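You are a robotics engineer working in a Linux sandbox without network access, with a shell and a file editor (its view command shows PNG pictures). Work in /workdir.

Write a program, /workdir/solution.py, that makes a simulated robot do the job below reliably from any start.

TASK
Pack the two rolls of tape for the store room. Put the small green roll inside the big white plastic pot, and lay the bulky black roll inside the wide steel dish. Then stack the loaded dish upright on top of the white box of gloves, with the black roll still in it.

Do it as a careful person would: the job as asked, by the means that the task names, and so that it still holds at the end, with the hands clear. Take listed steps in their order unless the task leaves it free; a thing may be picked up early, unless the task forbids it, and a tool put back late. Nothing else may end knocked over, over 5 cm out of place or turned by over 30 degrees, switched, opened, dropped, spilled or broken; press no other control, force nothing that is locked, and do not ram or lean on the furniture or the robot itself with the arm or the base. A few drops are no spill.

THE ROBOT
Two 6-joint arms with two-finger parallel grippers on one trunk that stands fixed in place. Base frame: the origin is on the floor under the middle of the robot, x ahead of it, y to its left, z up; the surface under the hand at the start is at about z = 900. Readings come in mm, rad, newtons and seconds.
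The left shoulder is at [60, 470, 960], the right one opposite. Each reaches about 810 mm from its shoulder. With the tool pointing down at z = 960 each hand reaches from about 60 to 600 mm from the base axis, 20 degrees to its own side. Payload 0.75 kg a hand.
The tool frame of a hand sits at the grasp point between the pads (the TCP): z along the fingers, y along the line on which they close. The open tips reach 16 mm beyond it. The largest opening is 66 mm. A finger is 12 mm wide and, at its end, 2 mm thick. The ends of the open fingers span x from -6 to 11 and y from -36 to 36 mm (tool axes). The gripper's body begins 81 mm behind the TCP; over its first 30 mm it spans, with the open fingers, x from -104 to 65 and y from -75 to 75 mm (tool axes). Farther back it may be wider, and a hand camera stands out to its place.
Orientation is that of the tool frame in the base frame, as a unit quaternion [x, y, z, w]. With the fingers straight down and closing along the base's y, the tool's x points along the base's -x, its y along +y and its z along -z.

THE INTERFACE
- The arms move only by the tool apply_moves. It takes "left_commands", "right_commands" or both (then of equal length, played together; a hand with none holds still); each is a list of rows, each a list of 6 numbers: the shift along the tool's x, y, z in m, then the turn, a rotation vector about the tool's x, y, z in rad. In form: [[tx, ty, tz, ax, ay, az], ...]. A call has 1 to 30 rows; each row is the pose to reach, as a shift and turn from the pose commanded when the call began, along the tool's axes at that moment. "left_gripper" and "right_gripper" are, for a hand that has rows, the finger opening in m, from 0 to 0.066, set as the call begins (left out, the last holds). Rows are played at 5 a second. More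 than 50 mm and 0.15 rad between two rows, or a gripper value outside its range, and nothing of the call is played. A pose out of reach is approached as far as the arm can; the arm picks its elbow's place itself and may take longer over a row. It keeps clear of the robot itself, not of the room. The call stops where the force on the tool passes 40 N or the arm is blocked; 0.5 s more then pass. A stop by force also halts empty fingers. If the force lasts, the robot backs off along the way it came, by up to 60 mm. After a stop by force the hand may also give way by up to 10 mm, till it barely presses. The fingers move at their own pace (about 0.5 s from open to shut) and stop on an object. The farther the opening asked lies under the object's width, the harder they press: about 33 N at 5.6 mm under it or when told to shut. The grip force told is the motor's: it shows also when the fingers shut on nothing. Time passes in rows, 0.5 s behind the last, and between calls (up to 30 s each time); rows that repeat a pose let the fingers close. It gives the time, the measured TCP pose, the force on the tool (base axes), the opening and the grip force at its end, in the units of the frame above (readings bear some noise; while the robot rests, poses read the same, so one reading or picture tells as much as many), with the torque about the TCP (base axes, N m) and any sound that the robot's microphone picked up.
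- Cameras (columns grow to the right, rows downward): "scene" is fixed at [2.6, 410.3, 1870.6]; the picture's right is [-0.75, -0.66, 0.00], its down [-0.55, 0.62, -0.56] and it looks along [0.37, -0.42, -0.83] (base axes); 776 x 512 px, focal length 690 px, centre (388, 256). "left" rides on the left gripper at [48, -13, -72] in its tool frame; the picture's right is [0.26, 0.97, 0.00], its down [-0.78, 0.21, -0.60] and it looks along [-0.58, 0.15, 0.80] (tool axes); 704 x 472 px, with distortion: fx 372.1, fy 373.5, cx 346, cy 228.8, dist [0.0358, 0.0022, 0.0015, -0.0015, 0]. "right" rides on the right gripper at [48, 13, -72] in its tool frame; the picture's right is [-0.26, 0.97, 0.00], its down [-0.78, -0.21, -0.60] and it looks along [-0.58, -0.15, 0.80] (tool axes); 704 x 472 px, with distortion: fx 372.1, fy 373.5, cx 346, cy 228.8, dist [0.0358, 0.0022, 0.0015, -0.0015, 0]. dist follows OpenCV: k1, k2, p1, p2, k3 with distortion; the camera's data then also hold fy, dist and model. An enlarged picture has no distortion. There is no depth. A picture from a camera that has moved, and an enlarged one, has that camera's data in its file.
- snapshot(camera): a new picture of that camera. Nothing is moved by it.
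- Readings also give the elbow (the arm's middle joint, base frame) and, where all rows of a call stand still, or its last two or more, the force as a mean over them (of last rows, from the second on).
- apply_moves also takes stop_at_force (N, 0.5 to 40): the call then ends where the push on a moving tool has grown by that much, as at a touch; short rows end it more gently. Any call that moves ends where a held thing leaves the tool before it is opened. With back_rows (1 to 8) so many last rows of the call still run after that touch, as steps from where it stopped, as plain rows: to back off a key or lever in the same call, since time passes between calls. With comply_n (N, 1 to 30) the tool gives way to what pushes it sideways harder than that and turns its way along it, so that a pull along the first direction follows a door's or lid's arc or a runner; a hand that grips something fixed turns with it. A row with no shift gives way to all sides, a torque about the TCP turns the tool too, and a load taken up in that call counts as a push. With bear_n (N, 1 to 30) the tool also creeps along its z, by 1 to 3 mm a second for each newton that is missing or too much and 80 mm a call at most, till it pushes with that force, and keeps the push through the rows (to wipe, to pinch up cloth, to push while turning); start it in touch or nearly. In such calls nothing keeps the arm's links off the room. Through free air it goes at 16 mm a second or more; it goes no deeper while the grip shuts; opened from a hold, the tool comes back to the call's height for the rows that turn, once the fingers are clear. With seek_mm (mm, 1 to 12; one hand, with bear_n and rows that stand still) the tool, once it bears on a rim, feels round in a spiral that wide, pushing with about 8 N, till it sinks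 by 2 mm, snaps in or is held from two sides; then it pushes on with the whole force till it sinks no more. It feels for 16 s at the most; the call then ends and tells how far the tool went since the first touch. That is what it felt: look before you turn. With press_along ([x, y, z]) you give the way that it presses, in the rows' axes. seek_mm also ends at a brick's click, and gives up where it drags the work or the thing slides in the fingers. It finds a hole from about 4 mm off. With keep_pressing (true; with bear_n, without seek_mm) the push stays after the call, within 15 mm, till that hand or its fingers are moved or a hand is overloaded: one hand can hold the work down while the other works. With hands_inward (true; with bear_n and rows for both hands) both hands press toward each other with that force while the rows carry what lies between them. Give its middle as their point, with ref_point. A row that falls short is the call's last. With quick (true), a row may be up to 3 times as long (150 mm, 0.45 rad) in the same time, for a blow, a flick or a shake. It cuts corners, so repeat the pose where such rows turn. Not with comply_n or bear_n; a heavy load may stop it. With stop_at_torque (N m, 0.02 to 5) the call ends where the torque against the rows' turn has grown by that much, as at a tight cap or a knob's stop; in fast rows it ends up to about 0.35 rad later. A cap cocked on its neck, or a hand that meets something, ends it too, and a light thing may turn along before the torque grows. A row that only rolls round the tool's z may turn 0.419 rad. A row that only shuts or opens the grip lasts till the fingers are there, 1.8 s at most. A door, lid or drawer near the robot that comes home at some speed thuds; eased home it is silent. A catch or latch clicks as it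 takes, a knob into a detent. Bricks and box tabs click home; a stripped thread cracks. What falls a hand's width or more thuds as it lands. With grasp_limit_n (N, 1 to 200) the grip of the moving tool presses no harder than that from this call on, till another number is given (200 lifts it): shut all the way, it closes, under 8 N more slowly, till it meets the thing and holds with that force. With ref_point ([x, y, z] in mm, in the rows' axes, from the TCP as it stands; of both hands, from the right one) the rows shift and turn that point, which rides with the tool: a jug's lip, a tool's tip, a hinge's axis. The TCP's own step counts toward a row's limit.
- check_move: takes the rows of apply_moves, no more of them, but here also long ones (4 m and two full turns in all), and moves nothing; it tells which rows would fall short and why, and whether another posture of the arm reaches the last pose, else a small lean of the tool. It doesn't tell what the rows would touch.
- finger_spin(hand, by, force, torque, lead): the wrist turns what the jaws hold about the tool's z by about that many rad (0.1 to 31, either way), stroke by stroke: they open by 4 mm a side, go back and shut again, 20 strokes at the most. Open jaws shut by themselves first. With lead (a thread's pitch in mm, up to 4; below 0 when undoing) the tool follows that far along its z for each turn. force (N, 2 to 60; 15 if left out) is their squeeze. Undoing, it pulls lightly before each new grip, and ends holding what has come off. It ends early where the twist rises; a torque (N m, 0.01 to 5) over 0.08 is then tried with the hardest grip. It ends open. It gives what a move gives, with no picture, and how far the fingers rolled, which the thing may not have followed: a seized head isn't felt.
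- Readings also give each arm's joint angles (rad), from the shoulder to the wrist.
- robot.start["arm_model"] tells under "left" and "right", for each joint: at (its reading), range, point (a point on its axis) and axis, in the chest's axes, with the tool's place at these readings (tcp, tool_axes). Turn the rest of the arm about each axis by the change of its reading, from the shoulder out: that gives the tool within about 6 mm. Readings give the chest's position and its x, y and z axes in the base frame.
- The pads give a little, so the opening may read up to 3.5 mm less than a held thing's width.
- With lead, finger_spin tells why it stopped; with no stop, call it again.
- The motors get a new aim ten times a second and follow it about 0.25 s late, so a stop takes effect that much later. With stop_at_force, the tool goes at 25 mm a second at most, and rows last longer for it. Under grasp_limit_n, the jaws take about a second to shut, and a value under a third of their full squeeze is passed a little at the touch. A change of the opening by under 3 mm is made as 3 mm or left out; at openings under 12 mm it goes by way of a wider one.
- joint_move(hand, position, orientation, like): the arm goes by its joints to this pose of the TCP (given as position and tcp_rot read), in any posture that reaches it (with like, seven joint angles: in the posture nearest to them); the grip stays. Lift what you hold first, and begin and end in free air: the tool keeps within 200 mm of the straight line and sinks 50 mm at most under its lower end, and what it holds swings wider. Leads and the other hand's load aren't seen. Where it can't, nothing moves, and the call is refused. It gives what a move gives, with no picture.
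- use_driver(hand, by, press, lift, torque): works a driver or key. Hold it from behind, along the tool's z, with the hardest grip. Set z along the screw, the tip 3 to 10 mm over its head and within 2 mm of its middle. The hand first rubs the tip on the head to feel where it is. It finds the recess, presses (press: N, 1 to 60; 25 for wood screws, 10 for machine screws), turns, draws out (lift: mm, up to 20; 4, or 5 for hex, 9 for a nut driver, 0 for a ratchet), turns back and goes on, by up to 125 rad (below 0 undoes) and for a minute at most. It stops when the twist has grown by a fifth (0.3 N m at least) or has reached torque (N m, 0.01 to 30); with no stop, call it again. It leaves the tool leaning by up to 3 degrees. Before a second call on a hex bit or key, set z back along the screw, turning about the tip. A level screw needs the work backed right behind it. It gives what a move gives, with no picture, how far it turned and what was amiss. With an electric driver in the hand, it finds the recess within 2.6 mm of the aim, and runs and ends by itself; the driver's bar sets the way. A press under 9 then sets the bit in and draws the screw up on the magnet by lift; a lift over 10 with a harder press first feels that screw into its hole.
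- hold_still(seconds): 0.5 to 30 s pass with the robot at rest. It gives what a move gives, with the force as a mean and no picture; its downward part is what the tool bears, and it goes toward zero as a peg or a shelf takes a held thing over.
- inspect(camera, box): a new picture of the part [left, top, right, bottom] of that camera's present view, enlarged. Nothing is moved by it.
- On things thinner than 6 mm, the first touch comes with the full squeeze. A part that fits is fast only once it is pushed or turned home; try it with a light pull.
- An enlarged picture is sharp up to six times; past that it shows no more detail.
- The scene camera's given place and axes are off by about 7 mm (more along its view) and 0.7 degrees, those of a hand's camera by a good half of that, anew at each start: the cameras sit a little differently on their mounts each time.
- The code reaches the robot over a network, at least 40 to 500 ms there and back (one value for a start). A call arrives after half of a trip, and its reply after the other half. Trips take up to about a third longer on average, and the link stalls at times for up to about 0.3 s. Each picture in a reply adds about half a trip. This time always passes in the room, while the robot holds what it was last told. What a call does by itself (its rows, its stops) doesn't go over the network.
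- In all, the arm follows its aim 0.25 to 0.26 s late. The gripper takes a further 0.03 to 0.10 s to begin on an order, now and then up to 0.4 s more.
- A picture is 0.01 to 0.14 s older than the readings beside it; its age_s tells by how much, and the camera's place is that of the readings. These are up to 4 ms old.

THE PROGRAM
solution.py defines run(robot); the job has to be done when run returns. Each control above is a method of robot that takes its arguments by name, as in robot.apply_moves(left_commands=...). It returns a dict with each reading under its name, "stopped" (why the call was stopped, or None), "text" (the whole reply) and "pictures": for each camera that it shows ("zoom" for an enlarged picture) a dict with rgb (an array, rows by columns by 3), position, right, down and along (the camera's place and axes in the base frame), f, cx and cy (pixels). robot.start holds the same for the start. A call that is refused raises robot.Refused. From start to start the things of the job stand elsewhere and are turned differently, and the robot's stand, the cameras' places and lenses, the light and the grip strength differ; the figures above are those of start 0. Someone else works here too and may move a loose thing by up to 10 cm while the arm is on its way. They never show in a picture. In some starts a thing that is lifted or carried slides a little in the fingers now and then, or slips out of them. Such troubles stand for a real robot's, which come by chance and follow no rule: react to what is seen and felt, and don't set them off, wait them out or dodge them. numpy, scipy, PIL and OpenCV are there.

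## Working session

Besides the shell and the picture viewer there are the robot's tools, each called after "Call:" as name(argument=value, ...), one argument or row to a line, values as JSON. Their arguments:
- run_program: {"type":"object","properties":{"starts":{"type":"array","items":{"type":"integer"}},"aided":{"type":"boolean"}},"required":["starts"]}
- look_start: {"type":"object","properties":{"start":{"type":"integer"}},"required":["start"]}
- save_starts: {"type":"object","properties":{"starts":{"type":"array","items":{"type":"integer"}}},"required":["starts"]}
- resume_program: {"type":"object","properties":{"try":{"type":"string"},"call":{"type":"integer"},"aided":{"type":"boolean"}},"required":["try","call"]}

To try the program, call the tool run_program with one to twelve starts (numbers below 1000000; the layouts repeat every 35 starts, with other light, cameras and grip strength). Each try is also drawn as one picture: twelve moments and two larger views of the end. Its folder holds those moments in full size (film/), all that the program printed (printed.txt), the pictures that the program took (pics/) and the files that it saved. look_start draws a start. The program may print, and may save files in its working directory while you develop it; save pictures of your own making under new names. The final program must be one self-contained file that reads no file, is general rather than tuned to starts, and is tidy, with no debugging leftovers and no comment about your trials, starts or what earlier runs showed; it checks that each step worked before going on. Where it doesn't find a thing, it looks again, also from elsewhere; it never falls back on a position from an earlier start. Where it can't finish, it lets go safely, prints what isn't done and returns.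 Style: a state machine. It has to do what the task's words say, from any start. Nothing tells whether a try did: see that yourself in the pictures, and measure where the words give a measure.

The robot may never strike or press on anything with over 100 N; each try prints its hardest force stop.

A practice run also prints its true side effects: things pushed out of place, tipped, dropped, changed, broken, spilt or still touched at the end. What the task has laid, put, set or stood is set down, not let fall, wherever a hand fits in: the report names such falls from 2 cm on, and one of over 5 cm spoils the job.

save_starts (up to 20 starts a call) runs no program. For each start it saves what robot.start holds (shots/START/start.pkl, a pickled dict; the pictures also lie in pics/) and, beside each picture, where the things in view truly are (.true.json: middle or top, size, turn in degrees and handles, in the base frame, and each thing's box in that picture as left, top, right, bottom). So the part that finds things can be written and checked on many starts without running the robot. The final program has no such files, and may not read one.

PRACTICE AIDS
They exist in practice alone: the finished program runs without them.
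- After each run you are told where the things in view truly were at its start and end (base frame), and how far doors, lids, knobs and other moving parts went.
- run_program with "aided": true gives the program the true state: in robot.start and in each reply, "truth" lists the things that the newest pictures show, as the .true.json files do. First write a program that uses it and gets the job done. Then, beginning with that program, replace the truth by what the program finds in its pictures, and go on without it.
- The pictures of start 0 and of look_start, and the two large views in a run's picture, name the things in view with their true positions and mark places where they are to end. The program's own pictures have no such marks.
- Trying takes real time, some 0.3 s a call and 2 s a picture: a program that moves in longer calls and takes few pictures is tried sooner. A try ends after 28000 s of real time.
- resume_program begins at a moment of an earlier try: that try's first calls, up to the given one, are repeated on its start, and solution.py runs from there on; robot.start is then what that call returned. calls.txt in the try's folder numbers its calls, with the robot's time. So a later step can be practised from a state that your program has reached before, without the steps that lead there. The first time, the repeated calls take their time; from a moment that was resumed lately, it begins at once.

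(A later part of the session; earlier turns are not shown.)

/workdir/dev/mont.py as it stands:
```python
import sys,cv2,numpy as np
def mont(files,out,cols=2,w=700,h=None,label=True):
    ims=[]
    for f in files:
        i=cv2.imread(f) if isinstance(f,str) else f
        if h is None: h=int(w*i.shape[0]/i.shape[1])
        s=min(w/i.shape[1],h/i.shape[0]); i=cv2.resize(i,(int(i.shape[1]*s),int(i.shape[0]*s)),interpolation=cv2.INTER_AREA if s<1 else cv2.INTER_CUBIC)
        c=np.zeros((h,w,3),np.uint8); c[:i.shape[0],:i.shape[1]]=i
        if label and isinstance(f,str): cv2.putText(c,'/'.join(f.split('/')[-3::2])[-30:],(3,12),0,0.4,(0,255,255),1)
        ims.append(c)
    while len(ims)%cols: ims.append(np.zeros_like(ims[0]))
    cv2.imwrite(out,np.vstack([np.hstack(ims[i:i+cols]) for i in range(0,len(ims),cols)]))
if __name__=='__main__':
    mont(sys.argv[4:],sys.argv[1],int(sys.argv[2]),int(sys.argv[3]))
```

```bash
cd /workdir; head -110 runs/020_start1506/trace.txt | cut -c1-230
```

```text
[0] t0 SURVEY green roll left 
   scene black roll [ 308.7 -225.4  900. ] tilt0.0 q1.00 o1.00 s1.00  TRUE [297.0, -221.0] z900.0 t0
   scene dish [371.7 -15.8 900. ] tilt0.0 q0.79 o0.79 s1.00  TRUE [361.0, -14.0] z900.0 t0
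   [4] zoom box of gloves [552.3  69.1 900. ] tilt0.0 q0.62 o0.62 s1.00
   scene box of gloves [552.3  69.1 900. ] tilt0.0 q0.62 o0.62 s1.00  TRUE [540.0, 70.0] z900.0 t0
   scene pot [457.1 262.6 900. ] tilt0.0 q0.93 o0.93 s1.00  TRUE [446.0, 262.0] z900.0 t0
   scene green roll [607.7 308.  900. ] tilt0.0 q1.00 o1.00 s0.31  TRUE [596.0, 307.0] z900.0 t0
[6] t0 PREVIEW green roll left 
   [8] hand green roll [593.9 309.  896.8] tilt1.2 q0.92 o0.92 s1.00 near [607.7 308.  900. ]  TRUE [596.0, 307.0] z900.0 t0
   [10] hand green roll [515.8 262.3 901.3] tilt3.2 q0.01 o0.05 s0.10 near [594.  304.9 898.5]  TRUE [596.0, 307.0] z900.0 t0
   [13] hand green roll [594.3 308.3 898.8] tilt1.0 q0.86 o0.86 s1.00 near [594.  304.9 898.5]  TRUE [596.0, 307.0] z900.0 t0
   [14] search green roll none
   shift [-13.1  -3.1   0. ]
[14] t31 PICK green roll left 
   [16] hand green roll [594.3 301.7 900.4] tilt0.8 q0.91 o0.91 s1.00 near [594.6 304.9 900.3]  TRUE [596.0, 307.0] z900.0 t0
   [18] hand green roll [506.9 271.9 897.7] tilt3.0 q0.00 o0.01 s0.06 near [594.  304.2 899.3]  TRUE [596.0, 307.0] z900.0 t0
   [20] hand green roll [601.5 305.4 901.7] tilt0.9 q0.58 o0.71 s1.00 near [594.  304.2 899.3]  TRUE [596.0, 307.0] z900.0 t0
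   [23] hand green roll [595.9 305.8 899.6] tilt0.1 q0.60 o1.00 s0.13 near [601.5 305.4 901.7]  TRUE [596.0, 307.0] z900.0 t0
While putting the green roll inside the pot: the green roll is no longer under the hand.
[23] t56 RECOVER green roll left 
   gap 65.3 grip 0 [ 614.3  332.1 1003.3]
[26] t65 SURVEY green roll left 
   scene pot [502.7 256.2 900. ] tilt0.0 q0.91 o0.91 s1.00  TRUE [504.0, 259.0] z900.0 t0
[30] t70 PREVIEW green roll left 
   [32] hand green roll [595.3 307.4 898.5] tilt0.5 q0.92 o0.92 s1.00 near [601.5 305.4 901.7]  TRUE [596.0, 307.0] z900.0 t0
   [34] hand green roll [596.8 306.3 899.8] tilt0.7 q0.98 o0.98 s1.00 near [594.4 306.1 898.8]  TRUE [596.0, 307.0] z900.0 t0
   [36] hand green roll [590.4 304.2 898. ] tilt1.2 q0.91 o0.91 s1.00 near [594.6 306.8 899.4]  TRUE [596.0, 307.0] z900.0 t0
   [37] search green roll none
   shift [-13.3  -2.4   0. ]
[37] t88 PICK green roll left 
   [39] hand green roll [594.4 305.1 898.9] tilt0.4 q0.90 o0.90 s1.00 near [594.4 305.6 898.7]  TRUE [596.0, 307.0] z900.0 t0
   [41] hand green roll [594.9 306.5 899. ] tilt0.1 q0.91 o0.91 s1.00 near [593.5 304.  899.1]  TRUE [596.0, 307.0] z900.0 t0
   [43] hand green roll [597.3 306.4 899.6] tilt0.7 q0.97 o0.97 s1.00 near [594.8 306.1 899.2]  TRUE [596.0, 307.0] z900.0 t0
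   [46] hand green roll [593.9 306.4 897.8] tilt0.3 q0.98 o0.98 s0.24 near [595.1 306.4 899.2]  TRUE [596.0, 307.0] z900.0 t0
   [47] elbow 65 F 33
   STOP stopped in row 5 (left hand): the force on the tool passed its limit at 40 N (the readings are from after the stop); the commanded pose is now the measured one
While putting the green roll inside the pot: the left arm was stopped: stopped in row 5 (left hand): the force on the tool passed its limit at 40 N (the readings are from after the stop); the commanded pose is now the measured one
[48] t112 RECOVER green roll left 
   gap 44.0 grip 0 [623.6 319.7 982.2]
[51] t118 SURVEY green roll left 
[54] t123 PREVIEW green roll left 
   [56] hand green roll [591.3 303.6 898.2] tilt0.9 q0.88 o0.88 s1.00 near [593.9 306.4 897.8]  TRUE [596.0, 307.0] z900.0 t0
   [58] hand green roll [595.8 307.2 898.5] tilt0.6 q0.89 o0.89 s1.00 near [594.3 304.4 898.9]  TRUE [596.0, 307.0] z900.0 t0
   [60] hand green roll [596.5 305.5 899.9] tilt0.7 q0.98 o0.98 s1.00 near [594.3 305.7 898.8]  TRUE [596.0, 307.0] z900.0 t0
   [61] search green roll none
   shift [-13.   -1.4   0. ]
[61] t138 PICK green roll left 
   [63] hand green roll [590.8 304.5 898.1] tilt0.7 q0.92 o0.92 s1.00 near [594.7 306.7 899.2]  TRUE [596.0, 307.0] z900.0 t0
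   [65] hand green roll [594.3 307.3 898.4] tilt0.3 q0.89 o0.89 s1.00 near [593.2 305.  898.7]  TRUE [596.0, 307.0] z900.0 t0
   [67] hand green roll [596.8 306.6 899.8] tilt0.3 q0.97 o0.97 s1.00 near [594.9 306.3 898.9]  TRUE [596.0, 307.0] z900.0 t0
   [70] hand green roll [591.6 307.  898.1] tilt0.7 q1.00 o1.00 s0.24 near [596.  306.5 899.7]  TRUE [596.0, 307.0] z900.0 t0
   STOP stopped in row 8 (left hand): the force on the tool passed its limit at 40 N (the readings are from after the stop); the commanded pose is now the measured one
While putting the green roll inside the pot: the left arm was stopped: stopped in row 8 (left hand): the force on the tool passed its limit at 40 N (the readings are from after the stop); the commanded pose is now the measured one
[71] t162 RECOVER green roll left 
   gap 44.0 grip 0 [624.6 319.7 979.9]
[74] t169 SURVEY green roll left 
[77] t174 PREVIEW green roll left 
   [79] hand green roll [592.3 303.7 898.4] tilt0.5 q0.92 o0.92 s1.00 near [591.6 307.  898.1]  TRUE [596.0, 307.0] z900.0 t0
   [81] hand green roll [595.3 307.3 898.9] tilt0.3 q0.89 o0.89 s1.00 near [593.1 305.  898.1]  TRUE [596.0, 307.0] z900.0 t0
   [83] hand green roll [596.1 306.7 899.5] tilt0.1 q0.97 o0.97 s1.00 near [594.6 306.3 899.1]  TRUE [596.0, 307.0] z900.0 t0
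   [84] search green roll none
   shift [-11.9  -1.    0. ]
[84] t188 PICK green roll left 
   [86] hand green roll [592.4 304.6 898.4] tilt0.6 q0.92 o0.92 s1.00 near [595.8 307.  899.4]  TRUE [596.0, 307.0] z900.0 t0
   [88] hand green roll [595.5 307.5 898.3] tilt0.4 q0.90 o0.90 s1.00 near [594.2 305.5 898.7]  TRUE [596.0, 307.0] z900.0 t0
   [90] hand green roll [597.  307.  899.7] tilt0.8 q0.96 o0.96 s1.00 near [594.7 306.3 898.6]  TRUE [596.0, 307.0] z900.0 t0
   [93] hand green roll [592.6 305.9 897.3] tilt0.5 q0.99 o0.99 s0.60 near [594.6 306.8 899.3]  TRUE [596.0, 307.0] z900.0 t0
   [99] last green roll [593.8 307.9 897.8] tilt0.4 q0.98 o0.98 s0.87 d [0.8 1.7 0.7]
   feel True 935:15.1/30 xy [-0.  -3.5]
While putting the green roll inside the pot: a finger has met the top of the green roll.
[100] t219 RECOVER green roll left 
   [102] elbow 68 F 33
   gap 44.0 grip 0 [616.1 315.3 950.7]
[103] t225 SURVEY green roll left 
[106] t231 PREVIEW green roll left 
   [108] hand green roll [591.8 304.5 897.7] tilt0.8 q0.97 o0.97 s1.00 near [593.  306.3 897. ]  TRUE [596.0, 307.0] z900.0 t0
   [110] hand green roll [596.1 308.3 898.3] tilt0.9 q0.98 o0.98 s1.00 near [594.4 305.7 898.2]  TRUE [596.0, 307.0] z900.0 t0
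   [112] hand green roll [596.8 306.4 899.5] tilt0.5 q0.98 o0.98 s1.00 near [594.2 306.1 898.7]  TRUE [596.0, 307.0] z900.0 t0
   [113] search green roll none
   shift [-12.4  -0.9   0. ]
[113] t245 PICK green roll left 
   [115] hand green roll [591.  304.6 897.5] tilt1.0 q0.97 o0.97 s1.00 near [595.3 307.1 899. ]  TRUE [596.0, 307.0] z900.0 t0
   [117] hand green roll [595.3 307.7 898.3] tilt0.5 q0.97 o0.97 s1.00 near [594.4 305.4 898.3]  TRUE [596.0, 307.0] z900.0 t0
   [119] hand green roll [597.6 306.5 899.9] tilt0.7 q0.96 o0.96 s1.00 near [595.  306.1 898.9]  TRUE [596.0, 307.0] z900.0 t0
   [122] hand green roll [594.1 306.3 897.8] tilt0.3 q0.98 o0.98 s0.57 near [595.6 306.3 899.6]  TRUE [596.0, 307.0] z900.0 t0
   [128] last green roll [594.3 306.6 897.4] tilt0.1 q0.98 o0.98 s0.86 d [-0.1  0.  -0.2]
   feel True 935:14.1/19 xy [ 1.3 -1.5]
While putting the green roll inside the pot: a finger has met the top of the green roll.
[129] t274 RECOVER green roll left 
   gap 44.0 grip 0 [617.7 315.6 949.1]
[132] t280 SURVEY green roll left 
[135] t287 PREVIEW green roll left 
   [137] hand green roll [592.4 303.9 898.3] tilt0.8 q0.97 o0.97 s1.00 near [594.4 306.6 897.7]  TRUE [596.0, 307.0] z900.0 t0
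   [139] hand green roll [596.1 308.1 898.3] tilt0.7 q0.97 o0.97 s1.00 near [594.8 305.3 898.5]  TRUE [596.0, 307.0] z900.0 t0
   [141] hand green roll [597.4 306.4 899.8] tilt0.6 q0.97 o0.97 s1.00 near [594.6 306.1 898.7]  TRUE [596.0, 307.0] z900.0 t0
   [142] search green roll none
   shift [-12.   -0.8   0. ]
[142] t300 PICK green roll left 
   [144] hand green roll [591.4 304.7 898. ] tilt0.9 q0.97 o0.97 s1.00 near [595.7 307.3 899.2]  TRUE [596.0, 307.0] z900.0 t0
   [146] hand green roll [595.7 307.4 898.7] tilt0.5 q0.97 o0.97 s1.00 near [594.6 305.1 898.9]  TRUE [596.0, 307.0] z900.0 t0
   [148] hand green roll [597.3 306.1 899.7] tilt0.7 q0.96 o0.96 s1.00 near [594.7 305.8 899.1]  TRUE [596.0, 307.0] z900.0 t0
   [151] hand green roll [593.8 306.2 897.8] tilt0.3 q0.99 o0.99 s0.58 near [595.2 306.7 899.1]  TRUE [596.0, 307.0] z900.0 t0
   [157] last green roll [594.7 305.5 897.9] tilt0.2 q0.96 o0.96 s0.86 d [ 0.5 -0.8  0.2]
   feel True 935:13.3/21 xy [0.9 1.5]
While putting the green roll inside the pot: a finger has met the top of the green roll.
[158] t330 RECOVER green roll left 
   gap 44.0 grip 0 [617.9 316.7 948.7]
[161] t336 SURVEY green roll left 
[164] t343 PREVIEW green roll left 
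   [166] hand green roll [592.3 304.4 898.2] tilt0.7 q0.97 o0.97 s1.00 near [594.2 306.3 897.7]  TRUE [596.0, 307.0] z900.0 t0
```

```bash
cd /workdir; ls runs/020_start1506 runs/020_start1506/film; ls runs/020_start1506/pics | head -60 | tr '\n' ' '; cat dev/pic.py; cat dev/trace.py
```

```text
runs/020_start1506:
calls.txt
film
film.png
pics
printed.txt
solution.py
trace.txt

runs/020_start1506/film:
00_0s.png
01_54s.png
02_105s.png
03_200s.png
04_287s.png
05_399s.png
06_482s.png
07_519s.png
08_582s.png
09_609s.png
10_613s.png
11_634s.png
000_left.json 000_left.png 000_right.json 000_right.png 000_scene.json 000_scene.png 001_scene.json 001_scene.png 002_zoom.json 002_zoom.png 003_zoom.json 003_zoom.png 004_zoom.json 004_zoom.png 006_zoom.json 006_zoom.png 007_zoom.json 007_zoom.png 010_left.json 010_left.png 013_left.json 013_left.png 017_left.json 017_left.png 018_scene.json 018_scene.png 020_left.json 020_left.png 023_left.json 023_left.png 025_left.json 025_left.png 029_left.json 029_left.png 037_scene.json 037_scene.png 038_zoom.json 038_zoom.png 041_left.json 041_left.png 043_left.json 043_left.png 046_left.json 046_left.png 047_scene.json 047_scene.png 049_left.json 049_left.png 052_left.json 052_left.png 054_left.json 054_left.png 058_left.json 058_left.png 068_scene.json 068_scene.png 071_left.json 071_left.png 073_left.json 073_left.png # pic.py run n1 n2 ... : montage of pictures by trace call number
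import sys,glob,os; sys.path.insert(0,'/workdir/dev')
from mont import mont
import cv2,numpy as np
fs=[]
for a in sys.argv[1:]:
    if '_start' in a and ':' not in a: run=a; continue
    fs.append(f'/workdir/runs/{run}/pics/{a}.png')
mont(fs,'/workdir/view/a.png',2 if len(fs)<=6 else 3,704 if len(fs)<=6 else 520)


# ---- development tracing
import sys as _sys
np.set_printoptions(suppress=True,precision=1,linewidth=200)
_NAMES={'green roll':'insulating tape','pot':'waste water pot','black roll':'duct tape','dish':'steel parts dish','box of gloves':'box of nitrile gloves'}
_S={'n':0,'truth':{}}
def _fmt(p): return 'None' if not p else '%s tilt%.1f q%.2f o%.2f s%.2f'%(p.foot,p.tilt,p.quality,p.outline,p.seen)
def _wrap(cls,name,before=None,after=None):
    f=getattr(cls,name)
    def g(self,*a,**k):
        if before: before(self,*a,**k)
        r=f(self,*a,**k)
        if after: after(self,r,*a,**k)
        return r
    setattr(cls,name,g)
def _call(self,r,control,**k):
    _S['n']+=1
    for t in r.get('truth',[]) or []: _S['truth'][t['name']]=t
    for h in ('left','right'):
        if h+'_commands' in k:
            e=np.degrees(r[h+'_joint angles'][3]); f=np.linalg.norm(r[h+'_ft_force']); _S.setdefault(h,[]).append((e,f))
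            if e<45 or f>32: print('   [%d] elbow %.0f F %.0f'%(_S['n'],e,f))
    if r.get('stopped'): print('   STOP',r['stopped'])
    for l in r['text'].splitlines():
        if 'sound' in l.lower() or 'thud' in l.lower(): print('   SOUND',l[:150])
_wrap(Link,'call',after=_call)
def _tr(shape):
    t=_S['truth'].get(_NAMES[shape.name])
    return '' if not t else ' TRUE %s z%s t%s'%(t['centre'][:2],t['foot_top_z'][0],t['tilt'])
for _st in State:
    if _st is not State.END:
        _wrap(Job,_st.name.lower(),before=lambda s,_st=_st:print('[%d] t%.0f %s %s %s'%(_S['n'],s.link.readings['t'],_st.name,s.errand.thing.name,s.arm.name),s.stance if _st.name in('CARRY','SET_DOWN') else ''))
_wrap(Arm,'find',after=lambda s,r,v,sh,near,span:print('   [%d] hand'%_S['n'],sh.name,_fmt(r),'near',near.foot,_tr(sh)))
_wrap(Bench,'_note',before=lambda s,sh,f:print('   scene',sh.name,_fmt(f),_tr(sh)) if (sh not in s.in_scene or apart(f.foot,s.in_scene[sh].foot)>6) else None)
_wrap(Bench,'_search',after=lambda s,r,robot,sh,known:print('   [%d] search'%_S['n'],sh.name,'none') if r is None else None)
_wrap(Bench,'pair',after=lambda s,r,sh,p:print('   shift',s.shift))
_ofit=Bench._fit
def _fit(self,view,robot,shape,near,span):
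    r=_ofit(self,view,robot,shape,near,span)
    if view is not self.scene and (not r or r.quality<.72): print('   [%d] zoom'%_S['n'],shape.name,_fmt(r))
    return r
Bench._fit=_fit
_oloc=locate
def locate(view,shape,near,span,*a):
    r=_oloc(view,shape,near,span,*a)
    if 0:
        import pickle; pickle.dump(dict(rgb=view.rgb.astype(np.uint8),usable=view.usable.astype(bool),origin=view.origin,axes=view.axes,focal=view.focal,centre=view.centre,dist=view.dist,white=view.white,name=shape.name,foot=near.foot,turn=near.turn),open('confirm%d.pkl'%_S['n'],'wb'))
    if a[:2] in ((4.0,1.0),(1.0,0.5),(8.0,4.0)): print('   [%d] confirm'%_S['n'],shape.name,_fmt(r),'aim',near.foot,span,_tr(shape))
    return r
_ofeel=Arm.feel_way
def _feel(self,poses,back,limit=0.0):
    log=[];mv=self.move;last=[0]
    def m(p,**k):
        last[0]=p;mv(p,**k);log.append('%.0f:%.1f/%.0f'%(p.position[2],(self.pose.position-p.position)@back,self._read('ft_force')@back))
        if limit>4 and 'truth' in self.link.robot.start:
            self.link.call('snapshot',camera='scene'); t=_S['truth'][_NAMES['dish']]; log[-1]+='(%d,t%d)'%(t['centre'][2]-21,t['tilt'])
    self.move=m
    try: r=_ofeel(self,poses,back,limit)
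    finally: del self.move
    print('   feel',r,' '.join(log),'xy',(self.pose.position-last[0].position)[:2]);return r
Arm.feel_way=_feel
_wrap(Arm,'set_gap',after=lambda s,r,g:print('   gap %.1f grip %.0f'%(s.gap,s._read('grip_force')),s.pose.position))
def _hold(self):
    if 'truth' in self.link.robot.start: self.link.call('snapshot',camera='scene')
    print('   hold gap %.1f'%self.arm.gap,self.arm.pose.position,_tr(self.errand.thing),_tr(self.errand.target))
_wrap(Job,'require_hold',before=_hold)
_oref=refine
def refine(view,shape,start,h,t,*a,**k):
    r=_oref(view,shape,start,h,t,*a,**k)
    if _sys._getframe(1).f_code.co_name=='last_look': print('   [%d] last'%_S['n'],shape.name,_fmt(r),'d',r.foot-start.foot)
    return r
_wrap(Planner,'glance',after=lambda s,r,e,st,l,v,sh:print('   glance',r.position-e.pose(s.arm,s.bench.places[e.target],st,e.hover).position))
_orun=run
def run(robot):
    import io,contextlib
    buf=io.StringIO()
    try:
        with contextlib.redirect_stdout(buf): _orun(robot)
    finally:
        for h in ('left','right'):
            if h in _S:
                a=np.array(_S[h]); buf.write('  %s: min elbow %.0f maxF %.0f F*sin p90 %.1f max %.1f\n'%(h,a[:,0].min(),a[:,1].max(),*np.percentile(a[:,1]*np.sin(np.radians(a[:,0]/2)),[90,100])))
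        open('trace.txt','w').write(buf.getvalue())
        print('\n'.join(l for l in buf.getvalue().splitlines() if l[:1] not in ' ['))
```

```bash
cd /workdir; cat src/b_vision.py
```

```text
# ---------------------------------------------------------------------------------- pictures

class View:
    """One picture with its camera model and the colour channels derived from it."""

    def __init__(self, picture, white=None):
        self.rgb = np.asarray(picture["rgb"], np.float32)
        self.origin = np.array(picture["position"], float)
        self.axes = np.array([picture["right"], picture["down"], picture["along"]], float)
        self.focal = np.array([picture["f"], picture.get("fy", picture["f"])])
        self.centre = np.array([picture["cx"], picture["cy"]])
        self.dist = np.array(picture.get("dist", np.zeros(5)), float)
        self.usable = np.ones(self.rgb.shape[:2], np.float32)
        self.white = self._bench_colour() if white is None else white
        self.credit_for_hidden = 0.6
        self._tensors = {}

    def _bench_colour(self):
        pixels = self.rgb[::4, ::4].reshape(-1, 3)
        grey = pixels.mean(axis=1)
        low, high = np.percentile(grey, [62, 92])
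        return np.median(pixels[(grey >= low) & (grey <= high)], axis=0) + 1.0

    @cached_property
    def channels(self):
        """Brightness and colour relative to the bench, for edges."""
        return self._mix(cv2.GaussianBlur(self.rgb, (0, 0), 0.6) / self.white.astype(np.float32))

    @cached_property
    def tones(self):
        """The same as logarithms, for the colour of surfaces in light or shade."""
        smooth = cv2.GaussianBlur(self.rgb, (0, 0), 0.7) / self.white.astype(np.float32)
        return self._mix(np.log((smooth + 0.12) / 1.12))

    @staticmethod
    def _mix(image):
        r, g, b = cv2.split(image)
        return {"light": (r + g + b) / 3, "green": g - (r + b) / 2, "warm": r - b}

    def project(self, points):
        return self.to_pixels((np.asarray(points) - self.origin) @ self.axes.T)

    def to_pixels(self, local):
        depth = np.maximum(local[..., 2], 1.0)
        x, y = local[..., 0] / depth, local[..., 1] / depth
        if self.dist.any():
            k1, k2, p1, p2, k3 = self.dist
            r = np.minimum(x * x + y * y, 4.0)
            gain = 1 + r * (k1 + r * (k2 + r * k3))
            x, y = (x * gain + 2 * p1 * x * y + p2 * (r + 2 * x * x),
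                    y * gain + 2 * p2 * x * y + p1 * (r + 2 * y * y))
        return np.stack([x, y], axis=-1) * self.focal + self.centre

    def scale_at(self, point):
        """Pixels for each mm."""
        return self.focal[0] / max((point - self.origin) @ self.axes[2], 20.0)

    def sample(self, image, pixels, outside=None):
        flat = np.clip(pixels, -1e4, 1e4).reshape(-1, 2).astype(np.float32)
        count = len(flat)
        flat = np.resize(flat, (-(-count // 512), 512, 2))
        border = cv2.BORDER_REPLICATE if outside is None else cv2.BORDER_CONSTANT
        values = cv2.remap(image, flat, None, cv2.INTER_LINEAR, borderMode=border, borderValue=outside or 0)
        return values.reshape(-1)[:count].reshape(pixels.shape[:-1])

    def sees(self, pixels):
        return self.sample(self.usable, pixels, outside=0) > 0.99

    def without(self, solids, margin):
        """The view with the outlines of convex solids, widened by a margin in mm, marked as unusable."""
        view = copy(self)
        view.usable, view._tensors = self.usable.copy(), {}
        for solid in solids:
            local = (solid - self.origin) @ self.axes.T
            local = local[local[:, 2] > 4]
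            if len(local) > 2:
                hull = cv2.convexHull(np.clip(self.to_pixels(local), -5000, 5000).round().astype(np.int32))
                width = margin * self.focal[0] / max(local[:, 2].max(), 60.0)
                cv2.fillConvexPoly(view.usable, hull, 0.0)
                cv2.polylines(view.usable, [hull], True, 0.0, 2 * int(width) + 1)
        return view

    def edge_directions(self, blur):
        """Two images that hold the doubled direction of the local edge, near 1 long on a clear edge."""
        blur = round(blur, 1)
        if blur not in self._tensors:
            xx = yy = xy = 0
            for image in self.tones.values():
                image = cv2.GaussianBlur(image, (0, 0), 0.3 + 0.3 * blur)
                gx = cv2.Sobel(image, cv2.CV_32F, 1, 0, scale=0.125)
                gy = cv2.Sobel(image, cv2.CV_32F, 0, 1, scale=0.125)
                xx, yy, xy = xx + gx * gx, yy + gy * gy, xy + gx * gy
            xx, yy, xy = (cv2.GaussianBlur(m * self.usable, (0, 0), blur) for m in (xx, yy, xy))
            total = xx + yy + (0.012 / np.sqrt(blur)) ** 2
            self._tensors[blur] = ((xx - yy) / total, 2 * xy / total)
        return self._tensors[blur]

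    def find_edges(self, pixels, normals, channel, sign, reach):
        """Offsets along the normals to the clearest edge nearby, and its contrast."""
        steps = np.arange(-reach - 1, reach + 1.01, 0.5)
        line = pixels[:, None] + steps[:, None] * normals[:, None]
        along = np.stack([-normals[:, 1], normals[:, 0]], axis=-1)[:, None]
        values = sum(self.sample(self.channels[channel], line + k * along) for k in (-1, 0, 1)) / 3
        rise = values[:, 4:] - values[:, :-4]
        rise = np.abs(rise) if sign == 0 else rise * sign
        free = self.sees(line)
        rise = np.where(free[:, 4:] & free[:, :-4], rise, 0.0)
        steps = steps[2:-2]
        peak = np.zeros_like(rise, bool)
        peak[:, 1:-1] = (rise[:, 1:-1] >= rise[:, :-2]) & (rise[:, 1:-1] > rise[:, 2:])
        merit = np.where(peak, np.sqrt(np.maximum(rise, 0)), 0) * np.exp(-0.7 * (steps / reach) ** 2)
        best = np.clip(merit.argmax(axis=1), 1, len(steps) - 2)
        rows = np.arange(len(pixels))
        before, top, after = (rise[rows, best + k] for k in (-1, 0, 1))
        shift = np.clip(0.25 * (after - before) / np.maximum(2 * top - before - after, 1e-6), -0.25, 0.25)
        return steps[best] + shift, np.where(merit.max(axis=1) > 0, top, 0.0)


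# ------------------------------------------------------------------------------------ shapes

@dataclass(frozen=True)
class Edge:
    """Points on one visible edge of a thing, and the way a channel changes along their normals."""
    points: np.ndarray
    tangents: np.ndarray
    normals: np.ndarray
    channel: str
    sign: int


@dataclass(frozen=True)
class Patch:
    """Points on a surface; at a share of them a channel has to lie between two bounds."""
    points: np.ndarray
    channel: str
    low: float
    high: float
    share: float = 0.8


@dataclass(frozen=True)
class Place:
    """Where a thing is: the middle of its underside, its upward axis and its turn about that.

    A place from a picture also tells the share of the thing's edges in view (seen), the share of
    those that were found (outline), and that share weighted by the match of its colours (quality).
    """
    foot: np.ndarray
    up: np.ndarray
    turn: float = 0.0
    seen: float = 1.0
    outline: float = 0.0
    quality: float = 0.0

    @property
    def rotation(self):
        return turn_onto(UP, self.up) * yaw(self.turn)

    @property
    def tilt(self):
        return angle_between(self.up, UP)

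    def at(self, height):
        return self.foot + height * self.up

    def to_base(self, points):
        return self.rotation.apply(points) + self.foot

    def moved(self, shift):
        return replace(self, foot=self.foot + shift)

    def swung(self, turn, about):
        return replace(self, foot=about + turn.apply(self.foot - about), up=turn.apply(self.up))


SPOKES = heading(np.arange(0.0, 360.0, 5.0))


def circle(radius, height, channel, sign, keep=slice(None)):
    spokes = SPOKES[keep]
    return Edge(radius * spokes + height * UP, np.cross(UP, spokes), spokes, channel, sign)


def segment(a, b, normal, channel, sign, count):
    a, b = np.array(a, float), np.array(b, float)
    points = a + np.linspace(0.08, 0.92, count)[:, None] * (b - a)
    return Edge(points, np.tile(unit(b - a), (count, 1)), np.tile(normal, (count, 1)), channel, sign)


def ring(radius, height):
    return radius * SPOKES[::3] + height * UP


def flanks(eye, low, high, channel, sign, count):
    """The two straight outlines of a cone between the (radius, height) pairs low and high."""
    slope = (high[0] - low[0]) / (high[1] - low[1])
    cosine = (low[0] + slope * (eye[2] - low[1])) / max(np.hypot(eye[0], eye[1]), 1e-6)
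    if abs(cosine) > 0.9:
        return []
    spokes = heading(bearing(eye) + np.degrees(np.arccos(cosine)) * np.array([-1, 1]))
    return [segment(low[0] * s + low[1] * UP, high[0] * s + high[1] * UP, s, channel, sign, count) for s in spokes]


def through_opening(eye, radius, height, opening, top):
    """Which points of a circle inside a vessel can be seen through its opening."""
    points = radius * SPOKES + height * UP
    crossing = points + (eye - points) * (top - height) / max(eye[2] - height, 1.0)
    return np.hypot(crossing[:, 0], crossing[:, 1]) < opening


class Round:
    """A thing that looks the same however it is turned about its axis."""
    turns = turn_play = (0.0,)

    @cached_property
    def hull(self):
        return np.vstack([ring(self.foot_radius, 0), ring(self.radius, self.height)])

    @cached_property
    def columns(self):
        """Upright cylinders that cover the thing, as x, y, radius and height."""
        return np.array([[0, 0, self.radius, self.height]], float)


class Roll(Round):
    def __init__(self, name, radius, core, bore, height, core_edge, outline, face):
        self.name, self.radius, self.core, self.bore, self.height = name, radius, core, bore, height
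        self.core_edge, self.outline, self.face = core_edge, outline, face
        self.foot_radius = radius

    def edges(self, eye):
        facing = SPOKES @ eye - self.radius
        return [circle(self.core, self.height, *self.core_edge),
                circle(self.bore, self.height, "light", 0),
                circle(self.radius, self.height, *self.outline, facing < 0),
                circle(self.radius, 0, *self.outline, facing > 0),
                *flanks(eye, (self.radius, 0), (self.radius, self.height), *self.outline, 5)]

    def patches(self, eye):
        inner_wall = SPOKES[SPOKES @ eye < 0.4 * np.hypot(eye[0], eye[1])][::2]
        core = (self.bore + 0.6) * inner_wall + self.height * UP
        return [Patch(ring((self.core + self.radius) / 2, self.height), *self.face),
                Patch(core, "warm", 0.10, 9)]


class RollFace(Roll):
    """A roll of which only the upper face shows, as in the dish or in the hand."""

    def edges(self, eye):
        return super().edges(eye)[:2]


class Pot(Round):
    name = "pot"
    radius, height, floor, foot_radius = 62.0, 130.0, 4.0, 54.0

    def edges(self, eye):
        slope = (self.radius - self.foot_radius) / self.height
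        facing = SPOKES @ eye - self.foot_radius - slope * eye[2]
        return [circle(self.radius - 2, self.height, "light", 1),
                circle(self.radius, self.height, "light", 0),
                circle(self.foot_radius, 2, "light", -1, facing > 0),
                *flanks(eye, (self.foot_radius, 0), (self.radius - 1, self.height), "light", 0, 10)]

    def patches(self, eye):
        points = np.vstack([ring(54, self.height), ring(35, self.height)])
        return [Patch(points, "light", -0.9, 9), Patch(points, "warm", -0.10, 0.10)]


class Dish(Round):
    name = "dish"
    radius, height, floor, floor_radius, foot_radius = 74.6, 42.0, 14.0, 62.9, 62.0

    def edges(self, eye):
        inside = through_opening(eye, self.floor_radius, self.floor, self.radius - 6, self.height)
        return [circle(self.radius, self.height - 1, "light", 0),
                circle(self.floor_radius, self.floor, "light", 0, inside)]

    def patches(self, eye):
        points = ring(68, self.height)
        return [Patch(points, "light", -9, -0.08), Patch(points, "warm", -0.15, 0.22)]


class Box:
    """White, with blue print and a light blue band on its top and a dark strip round its foot."""
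    name = "box of gloves"
    length, width, height = 213.0, 120.0, 66.0
    radius = 60.0
    turns, turn_play = np.arange(0.0, 360.0, 5.0), (-4.0, 0.0, 4.0)
    hull = np.array([(x, y, z) for x in (-107, 107) for y in (-61, 61) for z in (0, 66)], float)
    columns = np.array([(x, y, 33, 66) for x in (-81, -27, 27, 81) for y in (-33, 33)], float)

    def _row(self, y, half=100.0, count=14):
        return np.array([(x, y, self.height) for x in np.linspace(-half, half, count)])

    def _sides_facing(self, eye):
        return [y for y in (-self.width / 2, self.width / 2) if eye[1] * np.sign(y) > 0.25 * eye[2]]

    def edges(self, eye):
        x, y, z = self.length / 2, self.width / 2, self.height
        across, along = np.array([0.0, 1, 0]), np.array([1.0, 0, 0])
        lines = [(y - 2.5, "light", -1), (-35.5, "light", 1), (-y, "warm", -1)]
        return ([segment((-x, at, z), (x, at, z), across, channel, sign, 24) for at, channel, sign in lines]
                + [segment((s * x, -y, z), (s * x, y, z), s * along, "light", 0, 14) for s in (-1, 1)]
                + [segment((s * x, -y, z), (s * x, -37, z), s * along, "warm", 1, 5) for s in (-1, 1)]
                + [segment((s * 85, -13, z), (s * 85, 0, z), s * along, "warm", 1, 5) for s in (-1, 1)]
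                + [segment((-x, at, 7), (x, at, 7), UP, "light", 1, 16) for at in self._sides_facing(eye)])

    def patches(self, eye):
        blank = np.vstack([self._row(-28.0), self._row(33.0), self._row(10.0, count=10)])
        margins = np.vstack([self._row(y, half, count=2) for y in (-9, -1) for half in (92, 99)])
        return [Patch(np.vstack([self._row(-44.0, count=6), self._row(-55.0, count=7)]), "warm", -9, -0.07),
                Patch(self._row(-5.0, 82.0, count=19), "warm", -9, -0.15, 0.45),
                Patch(blank, "warm", -0.17, 0.08), Patch(blank, "light", -0.35, 9),
                Patch(margins, "warm", -0.17, 0.08, 0.9)]


GREEN = Roll("green roll", 31.0, 20.5, 17.3, 19.0, ("green", 1), ("green", -1), ("green", 0.16, 9))
BLACK_LOOKS = ("black roll", 57.5, 41.0, 38.0, 48.0, ("warm", -1), ("light", 1), ("light", -9, -0.55))
BLACK, BLACK_FACE = Roll(*BLACK_LOOKS), RollFace(*BLACK_LOOKS)
POT, DISH, BOX = Pot(), Dish(), Box()


# ----------------------------------------------------------------------------------- fitting

def in_picture(view, place, points, tangents, normals):
    """Pixels of edge points and their unit normals in the picture."""
    rotation = place.rotation
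    world = rotation.apply(points) + place.foot
    pixels = view.project(world)
    along = unit(view.project(world + 0.5 * rotation.apply(tangents)) - pixels + 1e-9)
    across = np.stack([along[:, 1], -along[:, 0]], axis=-1)
    outward = view.project(world + 0.5 * rotation.apply(normals)) - pixels
    return pixels, across * np.where((across * outward).sum(axis=1) < 0, -1, 1)[:, None]


def visible_edges(view, shape, place):
    eye = place.rotation.inv().apply(view.origin - place.foot)
    return [edge for edge in shape.edges(eye) if len(edge.points)]


def colour_match(view, shape, place, shifts):
    """For each shift of the thing, how well the colours of its surfaces agree, from 0 to 1."""
    rotation = place.rotation
    match = np.ones(len(shifts))
    for patch in shape.patches(rotation.inv().apply(view.origin - place.foot)):
        likely = match > 0.1
        if not likely.any():
            break
        pixels = view.project(rotation.apply(patch.points) + place.foot + shifts[likely, None])
        values = view.sample(view.tones[patch.channel], pixels)
        agree = np.clip(np.minimum(values - patch.low, patch.high - values) / 0.08 + 0.5, 0, 1)
        seen = view.sees(pixels)
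        agreeing = (agree * seen).sum(axis=1) / patch.share + view.credit_for_hidden
        match[likely] *= np.minimum(agreeing / (seen.sum(axis=1) + 1), 1)
    return match


def search(view, shape, near, span, step, turns=None):
    """Try a grid of level shifts round a place; gives (score, place) for the best of each turn."""
    line = np.arange(-span, span + step / 2, step)
    shifts = np.stack([*np.meshgrid(line, line), np.zeros((len(line), len(line)))], axis=-1).reshape(-1, 3)
    cosines, sines = view.edge_directions(float(np.clip(0.55 * step * view.scale_at(near.foot), 1.0, 5.0)))
    results = []
    for turn in [near.turn] if turns is None else turns:
        place = replace(near, turn=turn)
        colour = colour_match(view, shape, place, shifts)
        likely = colour > max(0.4 * colour.max(), 0.15)
        if not likely.any():
            continue
        edges = visible_edges(view, shape, place)
        points, tangents, normals = (np.vstack([getattr(e, part)[::2] for e in edges])
                                     for part in ("points", "tangents", "normals"))
        _, n = in_picture(view, place, points, tangents, normals)
        pixels = view.project(place.rotation.apply(points) + place.foot + shifts[likely, None])
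        agree = (view.sample(cosines, pixels) * (n[:, 0] ** 2 - n[:, 1] ** 2)
                 + view.sample(sines, pixels) * 2 * n[:, 0] * n[:, 1])
        seen = view.sees(pixels)
        score = (agree * seen).sum(axis=1) / (0.7 * seen.sum(axis=1) + 0.3 * len(points)) * colour[likely]
        results.append((score.max(), replace(place, foot=place.foot + shifts[likely][score.argmax()])))
    return results


def refine(view, shape, start, height_play, tilt_play, reach=5.0):
    """Fit the thing's edges to the picture; height and tilt are held near the start by their play."""
    pivot = start.at(shape.height)
    base = start.rotation

    def place_of(x):
        rotation = Rot.from_rotvec([x[3], x[4], 0], degrees=True) * base
        up = rotation.apply(UP)
        return Place(pivot + x[:3] - shape.height * up, up, start.turn + x[5])

    plays = np.array([100, 100, height_play, tilt_play, tilt_play, 30 if shape is BOX else 1e-2])
    scale = view.scale_at(pivot)
    slack = max(0.35 * scale, 0.7)
    x = np.zeros(6)
    for share in (1.0, 0.7, 0.45, 0.3, 0.2):
        place = place_of(x)
        points, targets, normals, weights, seen = [], [], [], [], []
        for edge in visible_edges(view, shape, place):
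            pixels, n = in_picture(view, place, edge.points, edge.tangents, edge.normals)
            offset, contrast = view.find_edges(pixels, n, edge.channel, edge.sign, max(share * reach * scale, 2.0))
            points.append(edge.points)
            targets.append(pixels + offset[:, None] * n)
            normals.append(n)
            seen.append(view.sees(pixels))
            weights.append(np.clip(contrast / 0.02 - 0.3, 0, 1) * seen[-1])
        points, targets, normals, weights, seen = map(np.concatenate, (points, targets, normals, weights, seen))

        def misses(x):
            trial = place_of(x)
            return ((view.project(trial.rotation.apply(points) + trial.foot) - targets) * normals).sum(axis=1)

        for _ in range(4):
            miss = misses(x)
            slopes = np.stack([(misses(x + 0.01 * e) - miss) / 0.01 for e in np.eye(6)], axis=-1)
            trust = weights / (1 + (miss / (slack * (1 + 3 * share ** 2))) ** 2) / (3 * slack) ** 2
            x = x - np.linalg.solve(slopes.T @ (slopes * trust[:, None]) + np.diag(plays ** -2.0),
                                    slopes.T @ (trust * miss) + x / plays ** 2)
    place = place_of(x)
    outline = (weights * (np.abs(misses(x)) < 1.5 * slack)).sum() / max(seen.sum(), 30)
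    colour = colour_match(view, shape, place, np.zeros((1, 3)))[0]
    return replace(place, seen=seen.mean(), outline=outline, quality=outline * colour)


def locate(view, shape, near, span, height_play=6.0, tilt_play=3.0, turns=None):
    """The best fit of a thing within a span of where it is expected, or None."""
    step = float(np.clip(span / 14, 2.0, 4.0))
    found = sorted(search(view, shape, near, span, step, turns), key=lambda result: -result[0])
    fits = [refine(view, shape, place, height_play, tilt_play) for _, place in found[:2]]
    return max(fits, key=lambda place: place.quality, default=None)


def survey(view, shape, height=BENCH_Z):
    """Candidates for a thing anywhere on the reachable part of the bench, the best first."""
    found = []
    for x in (280, 420, 560, 700):
        for y in range(-560, 561, 140):
            near = Place(np.array([x, y, height], float), UP)
            found += search(view, shape, near, 72, 6.0 if shape is BOX else 3.0, shape.turns)
    best = []
    for _, place in sorted(found, key=lambda result: -result[0]):
        if len(best) < 3 and all(apart(place.foot, other.foot) > 25 for other in best):
            best.append(place)
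    return best


def clutter(view):
    """Columns where the picture leaves room for something to stand, since no bare bench shows through."""
    light = cv2.GaussianBlur(view.tones["light"], (0, 0), 0.8)
    slope = np.hypot(cv2.Sobel(light, cv2.CV_32F, 1, 0), cv2.Sobel(light, cv2.CV_32F, 0, 1)) / 8
    tinted = np.maximum(np.abs(view.tones["green"]), np.abs(view.tones["warm"])) > 0.12
    busy = (((slope > 0.022) | tinted | (light < -0.6)) & (view.usable > 0)).astype(np.uint8)
    size = int(60 * view.scale_at(np.array([500.0, 0.0, BENCH_Z]))) | 1
    busy = cv2.morphologyEx(busy, cv2.MORPH_CLOSE, cv2.getStructuringElement(cv2.MORPH_ELLIPSE, (size, size)))
    cells = np.stack(np.meshgrid(np.arange(150, 850, 14.0), np.arange(-700, 700, 14.0),
                                 BENCH_Z + np.arange(10, 131, 10.0), indexing="ij"), axis=-1)
    covered = view.sample(busy * view.usable, view.project(cells), outside=0) > 0.5
    heights = 10 * np.logical_and.accumulate(covered, axis=2).sum(axis=2).astype(np.uint8)
    heights = cv2.morphologyEx(heights, cv2.MORPH_OPEN, np.ones((3, 3), np.uint8))
    bare = ~covered[:, :, 0] & view.sees(view.project(cells[:, :, 0]))
    behind_front_edge = maximum_filter1d(np.cumsum(bare, axis=0), 15, axis=1) > 5
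    keep = (heights >= 40) & behind_front_edge
    return np.column_stack([cells[keep][:, 0, :2], np.full(keep.sum(), 10.0), BENCH_Z + heights[keep]])


def room(points, columns):
    """For each point its distance from the nearest of some upright cylinders; below 0 inside one."""
    beside = apart(points[:, None], columns) - columns[:, 2]
    above = points[:, None, 2] - columns[:, 3]
    outside = np.hypot(np.maximum(beside, 0), np.maximum(above, 0))
    return (outside + np.minimum(np.maximum(beside, above), 0)).min(axis=1, initial=500.0)


# ---------------------------------------------------------------------- the hand in its camera

def finger_point(side, gap, x, y, z):
    """A point of one finger in the tool frame; y counts outward from the inner face of its tip."""
    return np.array([x, side * (gap / 2 + y), z])


def finger_outline(gap):
    """Points and directions on the straight outlines of both fingers, and the side each belongs to."""
    ridges = [((8.2, 2.8, 16), (13.6, 13.5, -10), 12), ((-0.5, 0, 16), (7.3, 0, 16), 6),
              ((-14.5, 3.5, -21), (-1.4, 0, 16), 12)]
    points, directions, sides = [], [], []
    for side in (-1, 1):
        for a, b, count in ridges:
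            edge = segment(finger_point(side, gap, *a), finger_point(side, gap, *b), UP, "light", 1, count)
            points.append(edge.points)
            directions.append(edge.tangents)
            sides += [side] * count
    return np.vstack(points), np.vstack(directions), np.array(sides)


def finger_solids(gap):
    """Convex pieces that cover the fingers."""
    levels = [(16, -1.4, 8.2, 0, 2.8), (-30, -17.8, 17.8, 4.3, 23), (-38, -21, 23, 5, 27),
              (-47, -24, 28.5, 6, 28), (-56, -26, 26, 6.5, 28)]
    return [np.array([finger_point(side, gap, x, y, z) for z, x0, x1, y0, y1 in levels[k:k + 2]
                      for x in np.linspace(x0, x1, 4) for y in (y0, y1)])
            for side in (-1, 1) for k in range(len(levels) - 1)]


class HandCamera:
    """A hand's camera, whose place on its mount is measured from the fingers that it sees."""

    def __init__(self, side):
        self.nominal = np.array([48.3, -12.9 * side, -72.0])
        self.axes = np.array([[0.256 * side, 0.9667, 0], [-0.7755, 0.2054 * side, -0.597],
                              [-0.5772, 0.1527 * side, 0.8023]])
        self.origin, self.quality = self.nominal, 0.3
        self.brightest, self.white = 0, None

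    @property
    def measured(self):
        return self.quality > 0.8

    def calibrate(self, picture):
        """The open fingers are dark, so they stand out in the brightest that each pixel has shown so far."""
        self.brightest = np.maximum(self.brightest, picture["rgb"])
        view = View({**picture, "rgb": self.brightest})
        points, directions, sides = finger_outline(OPEN)
        origin = self.nominal

        def pixels_of(origin, points=points):
            return view.to_pixels((points - origin) @ self.axes.T)

        for reach in (45, 25, 12, 5, 3):
            pixels = pixels_of(origin)
            along = unit(pixels_of(origin, points + directions) - pixels)
            normals = sides[:, None] * np.stack([along[:, 1], -along[:, 0]], axis=-1)
            offset, contrast = view.find_edges(pixels, normals, "light", 1, reach)
            targets, clear = pixels + offset[:, None] * normals, contrast > 0.1

            def misses(origin):
                return np.r_[((pixels_of(origin) - targets) * normals).sum(axis=1) * clear, (origin - self.nominal) / 6]

            origin = least_squares(misses, origin, loss="cauchy", f_scale=max(reach / 6, 1)).x
        good = clear & (np.abs(misses(origin)[:-3]) < 1.2)
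        quality = min(good[sides == side].mean() for side in (-1, 1))
        if quality > self.quality and np.linalg.norm(origin - self.nominal) < 15:
            self.origin, self.quality = origin, quality

    def view(self, picture, position, rotation, gap):
        """A picture seen from a pose of the hand.  Shut fingers hide too much of the bench to judge its colour."""
        wide_open = gap > OPEN - 0.6
        if wide_open and self.quality < 0.95:
            self.calibrate(picture)
        view = View(picture, None if wide_open else self.white)
        self.white = view.white
        view.origin = position + rotation.apply(self.origin)
        view.axes = rotation.apply(self.axes)
        fingers = [position + rotation.apply(solid) for solid in finger_solids(gap)]
        return view.without(fingers, 1.0 if self.measured else 5.0)
```

View /workdir/runs/020_start1506/film/02_105s.png

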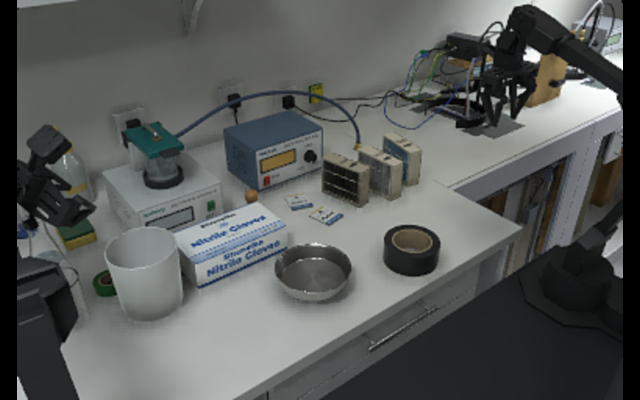

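```bash
cd /workdir; python dev/pic.py 020_start1506 001_scene 037_scene 010_left 013_left 029_left 058_left; sed -n 55,75p runs/020_start1506/calls.txt | cut -c1-200
```

```text
55 132.9 s apply_moves
56 133.0 s snapshot
57 135.4 s apply_moves
58 135.6 s snapshot
59 138.0 s apply_moves
60 138.1 s snapshot
61 138.5 s snapshot
62 145.2 s apply_moves
63 145.3 s snapshot
64 147.7 s apply_moves
65 147.8 s snapshot
66 150.3 s apply_moves
67 150.4 s snapshot
68 157.0 s apply_moves
69 159.8 s apply_moves
70 159.9 s snapshot
71 162.5 s apply_moves
72 164.6 s hold_still
73 166.6 s apply_moves
74 168.7 s apply_moves
75 170.5 s apply_moves
```

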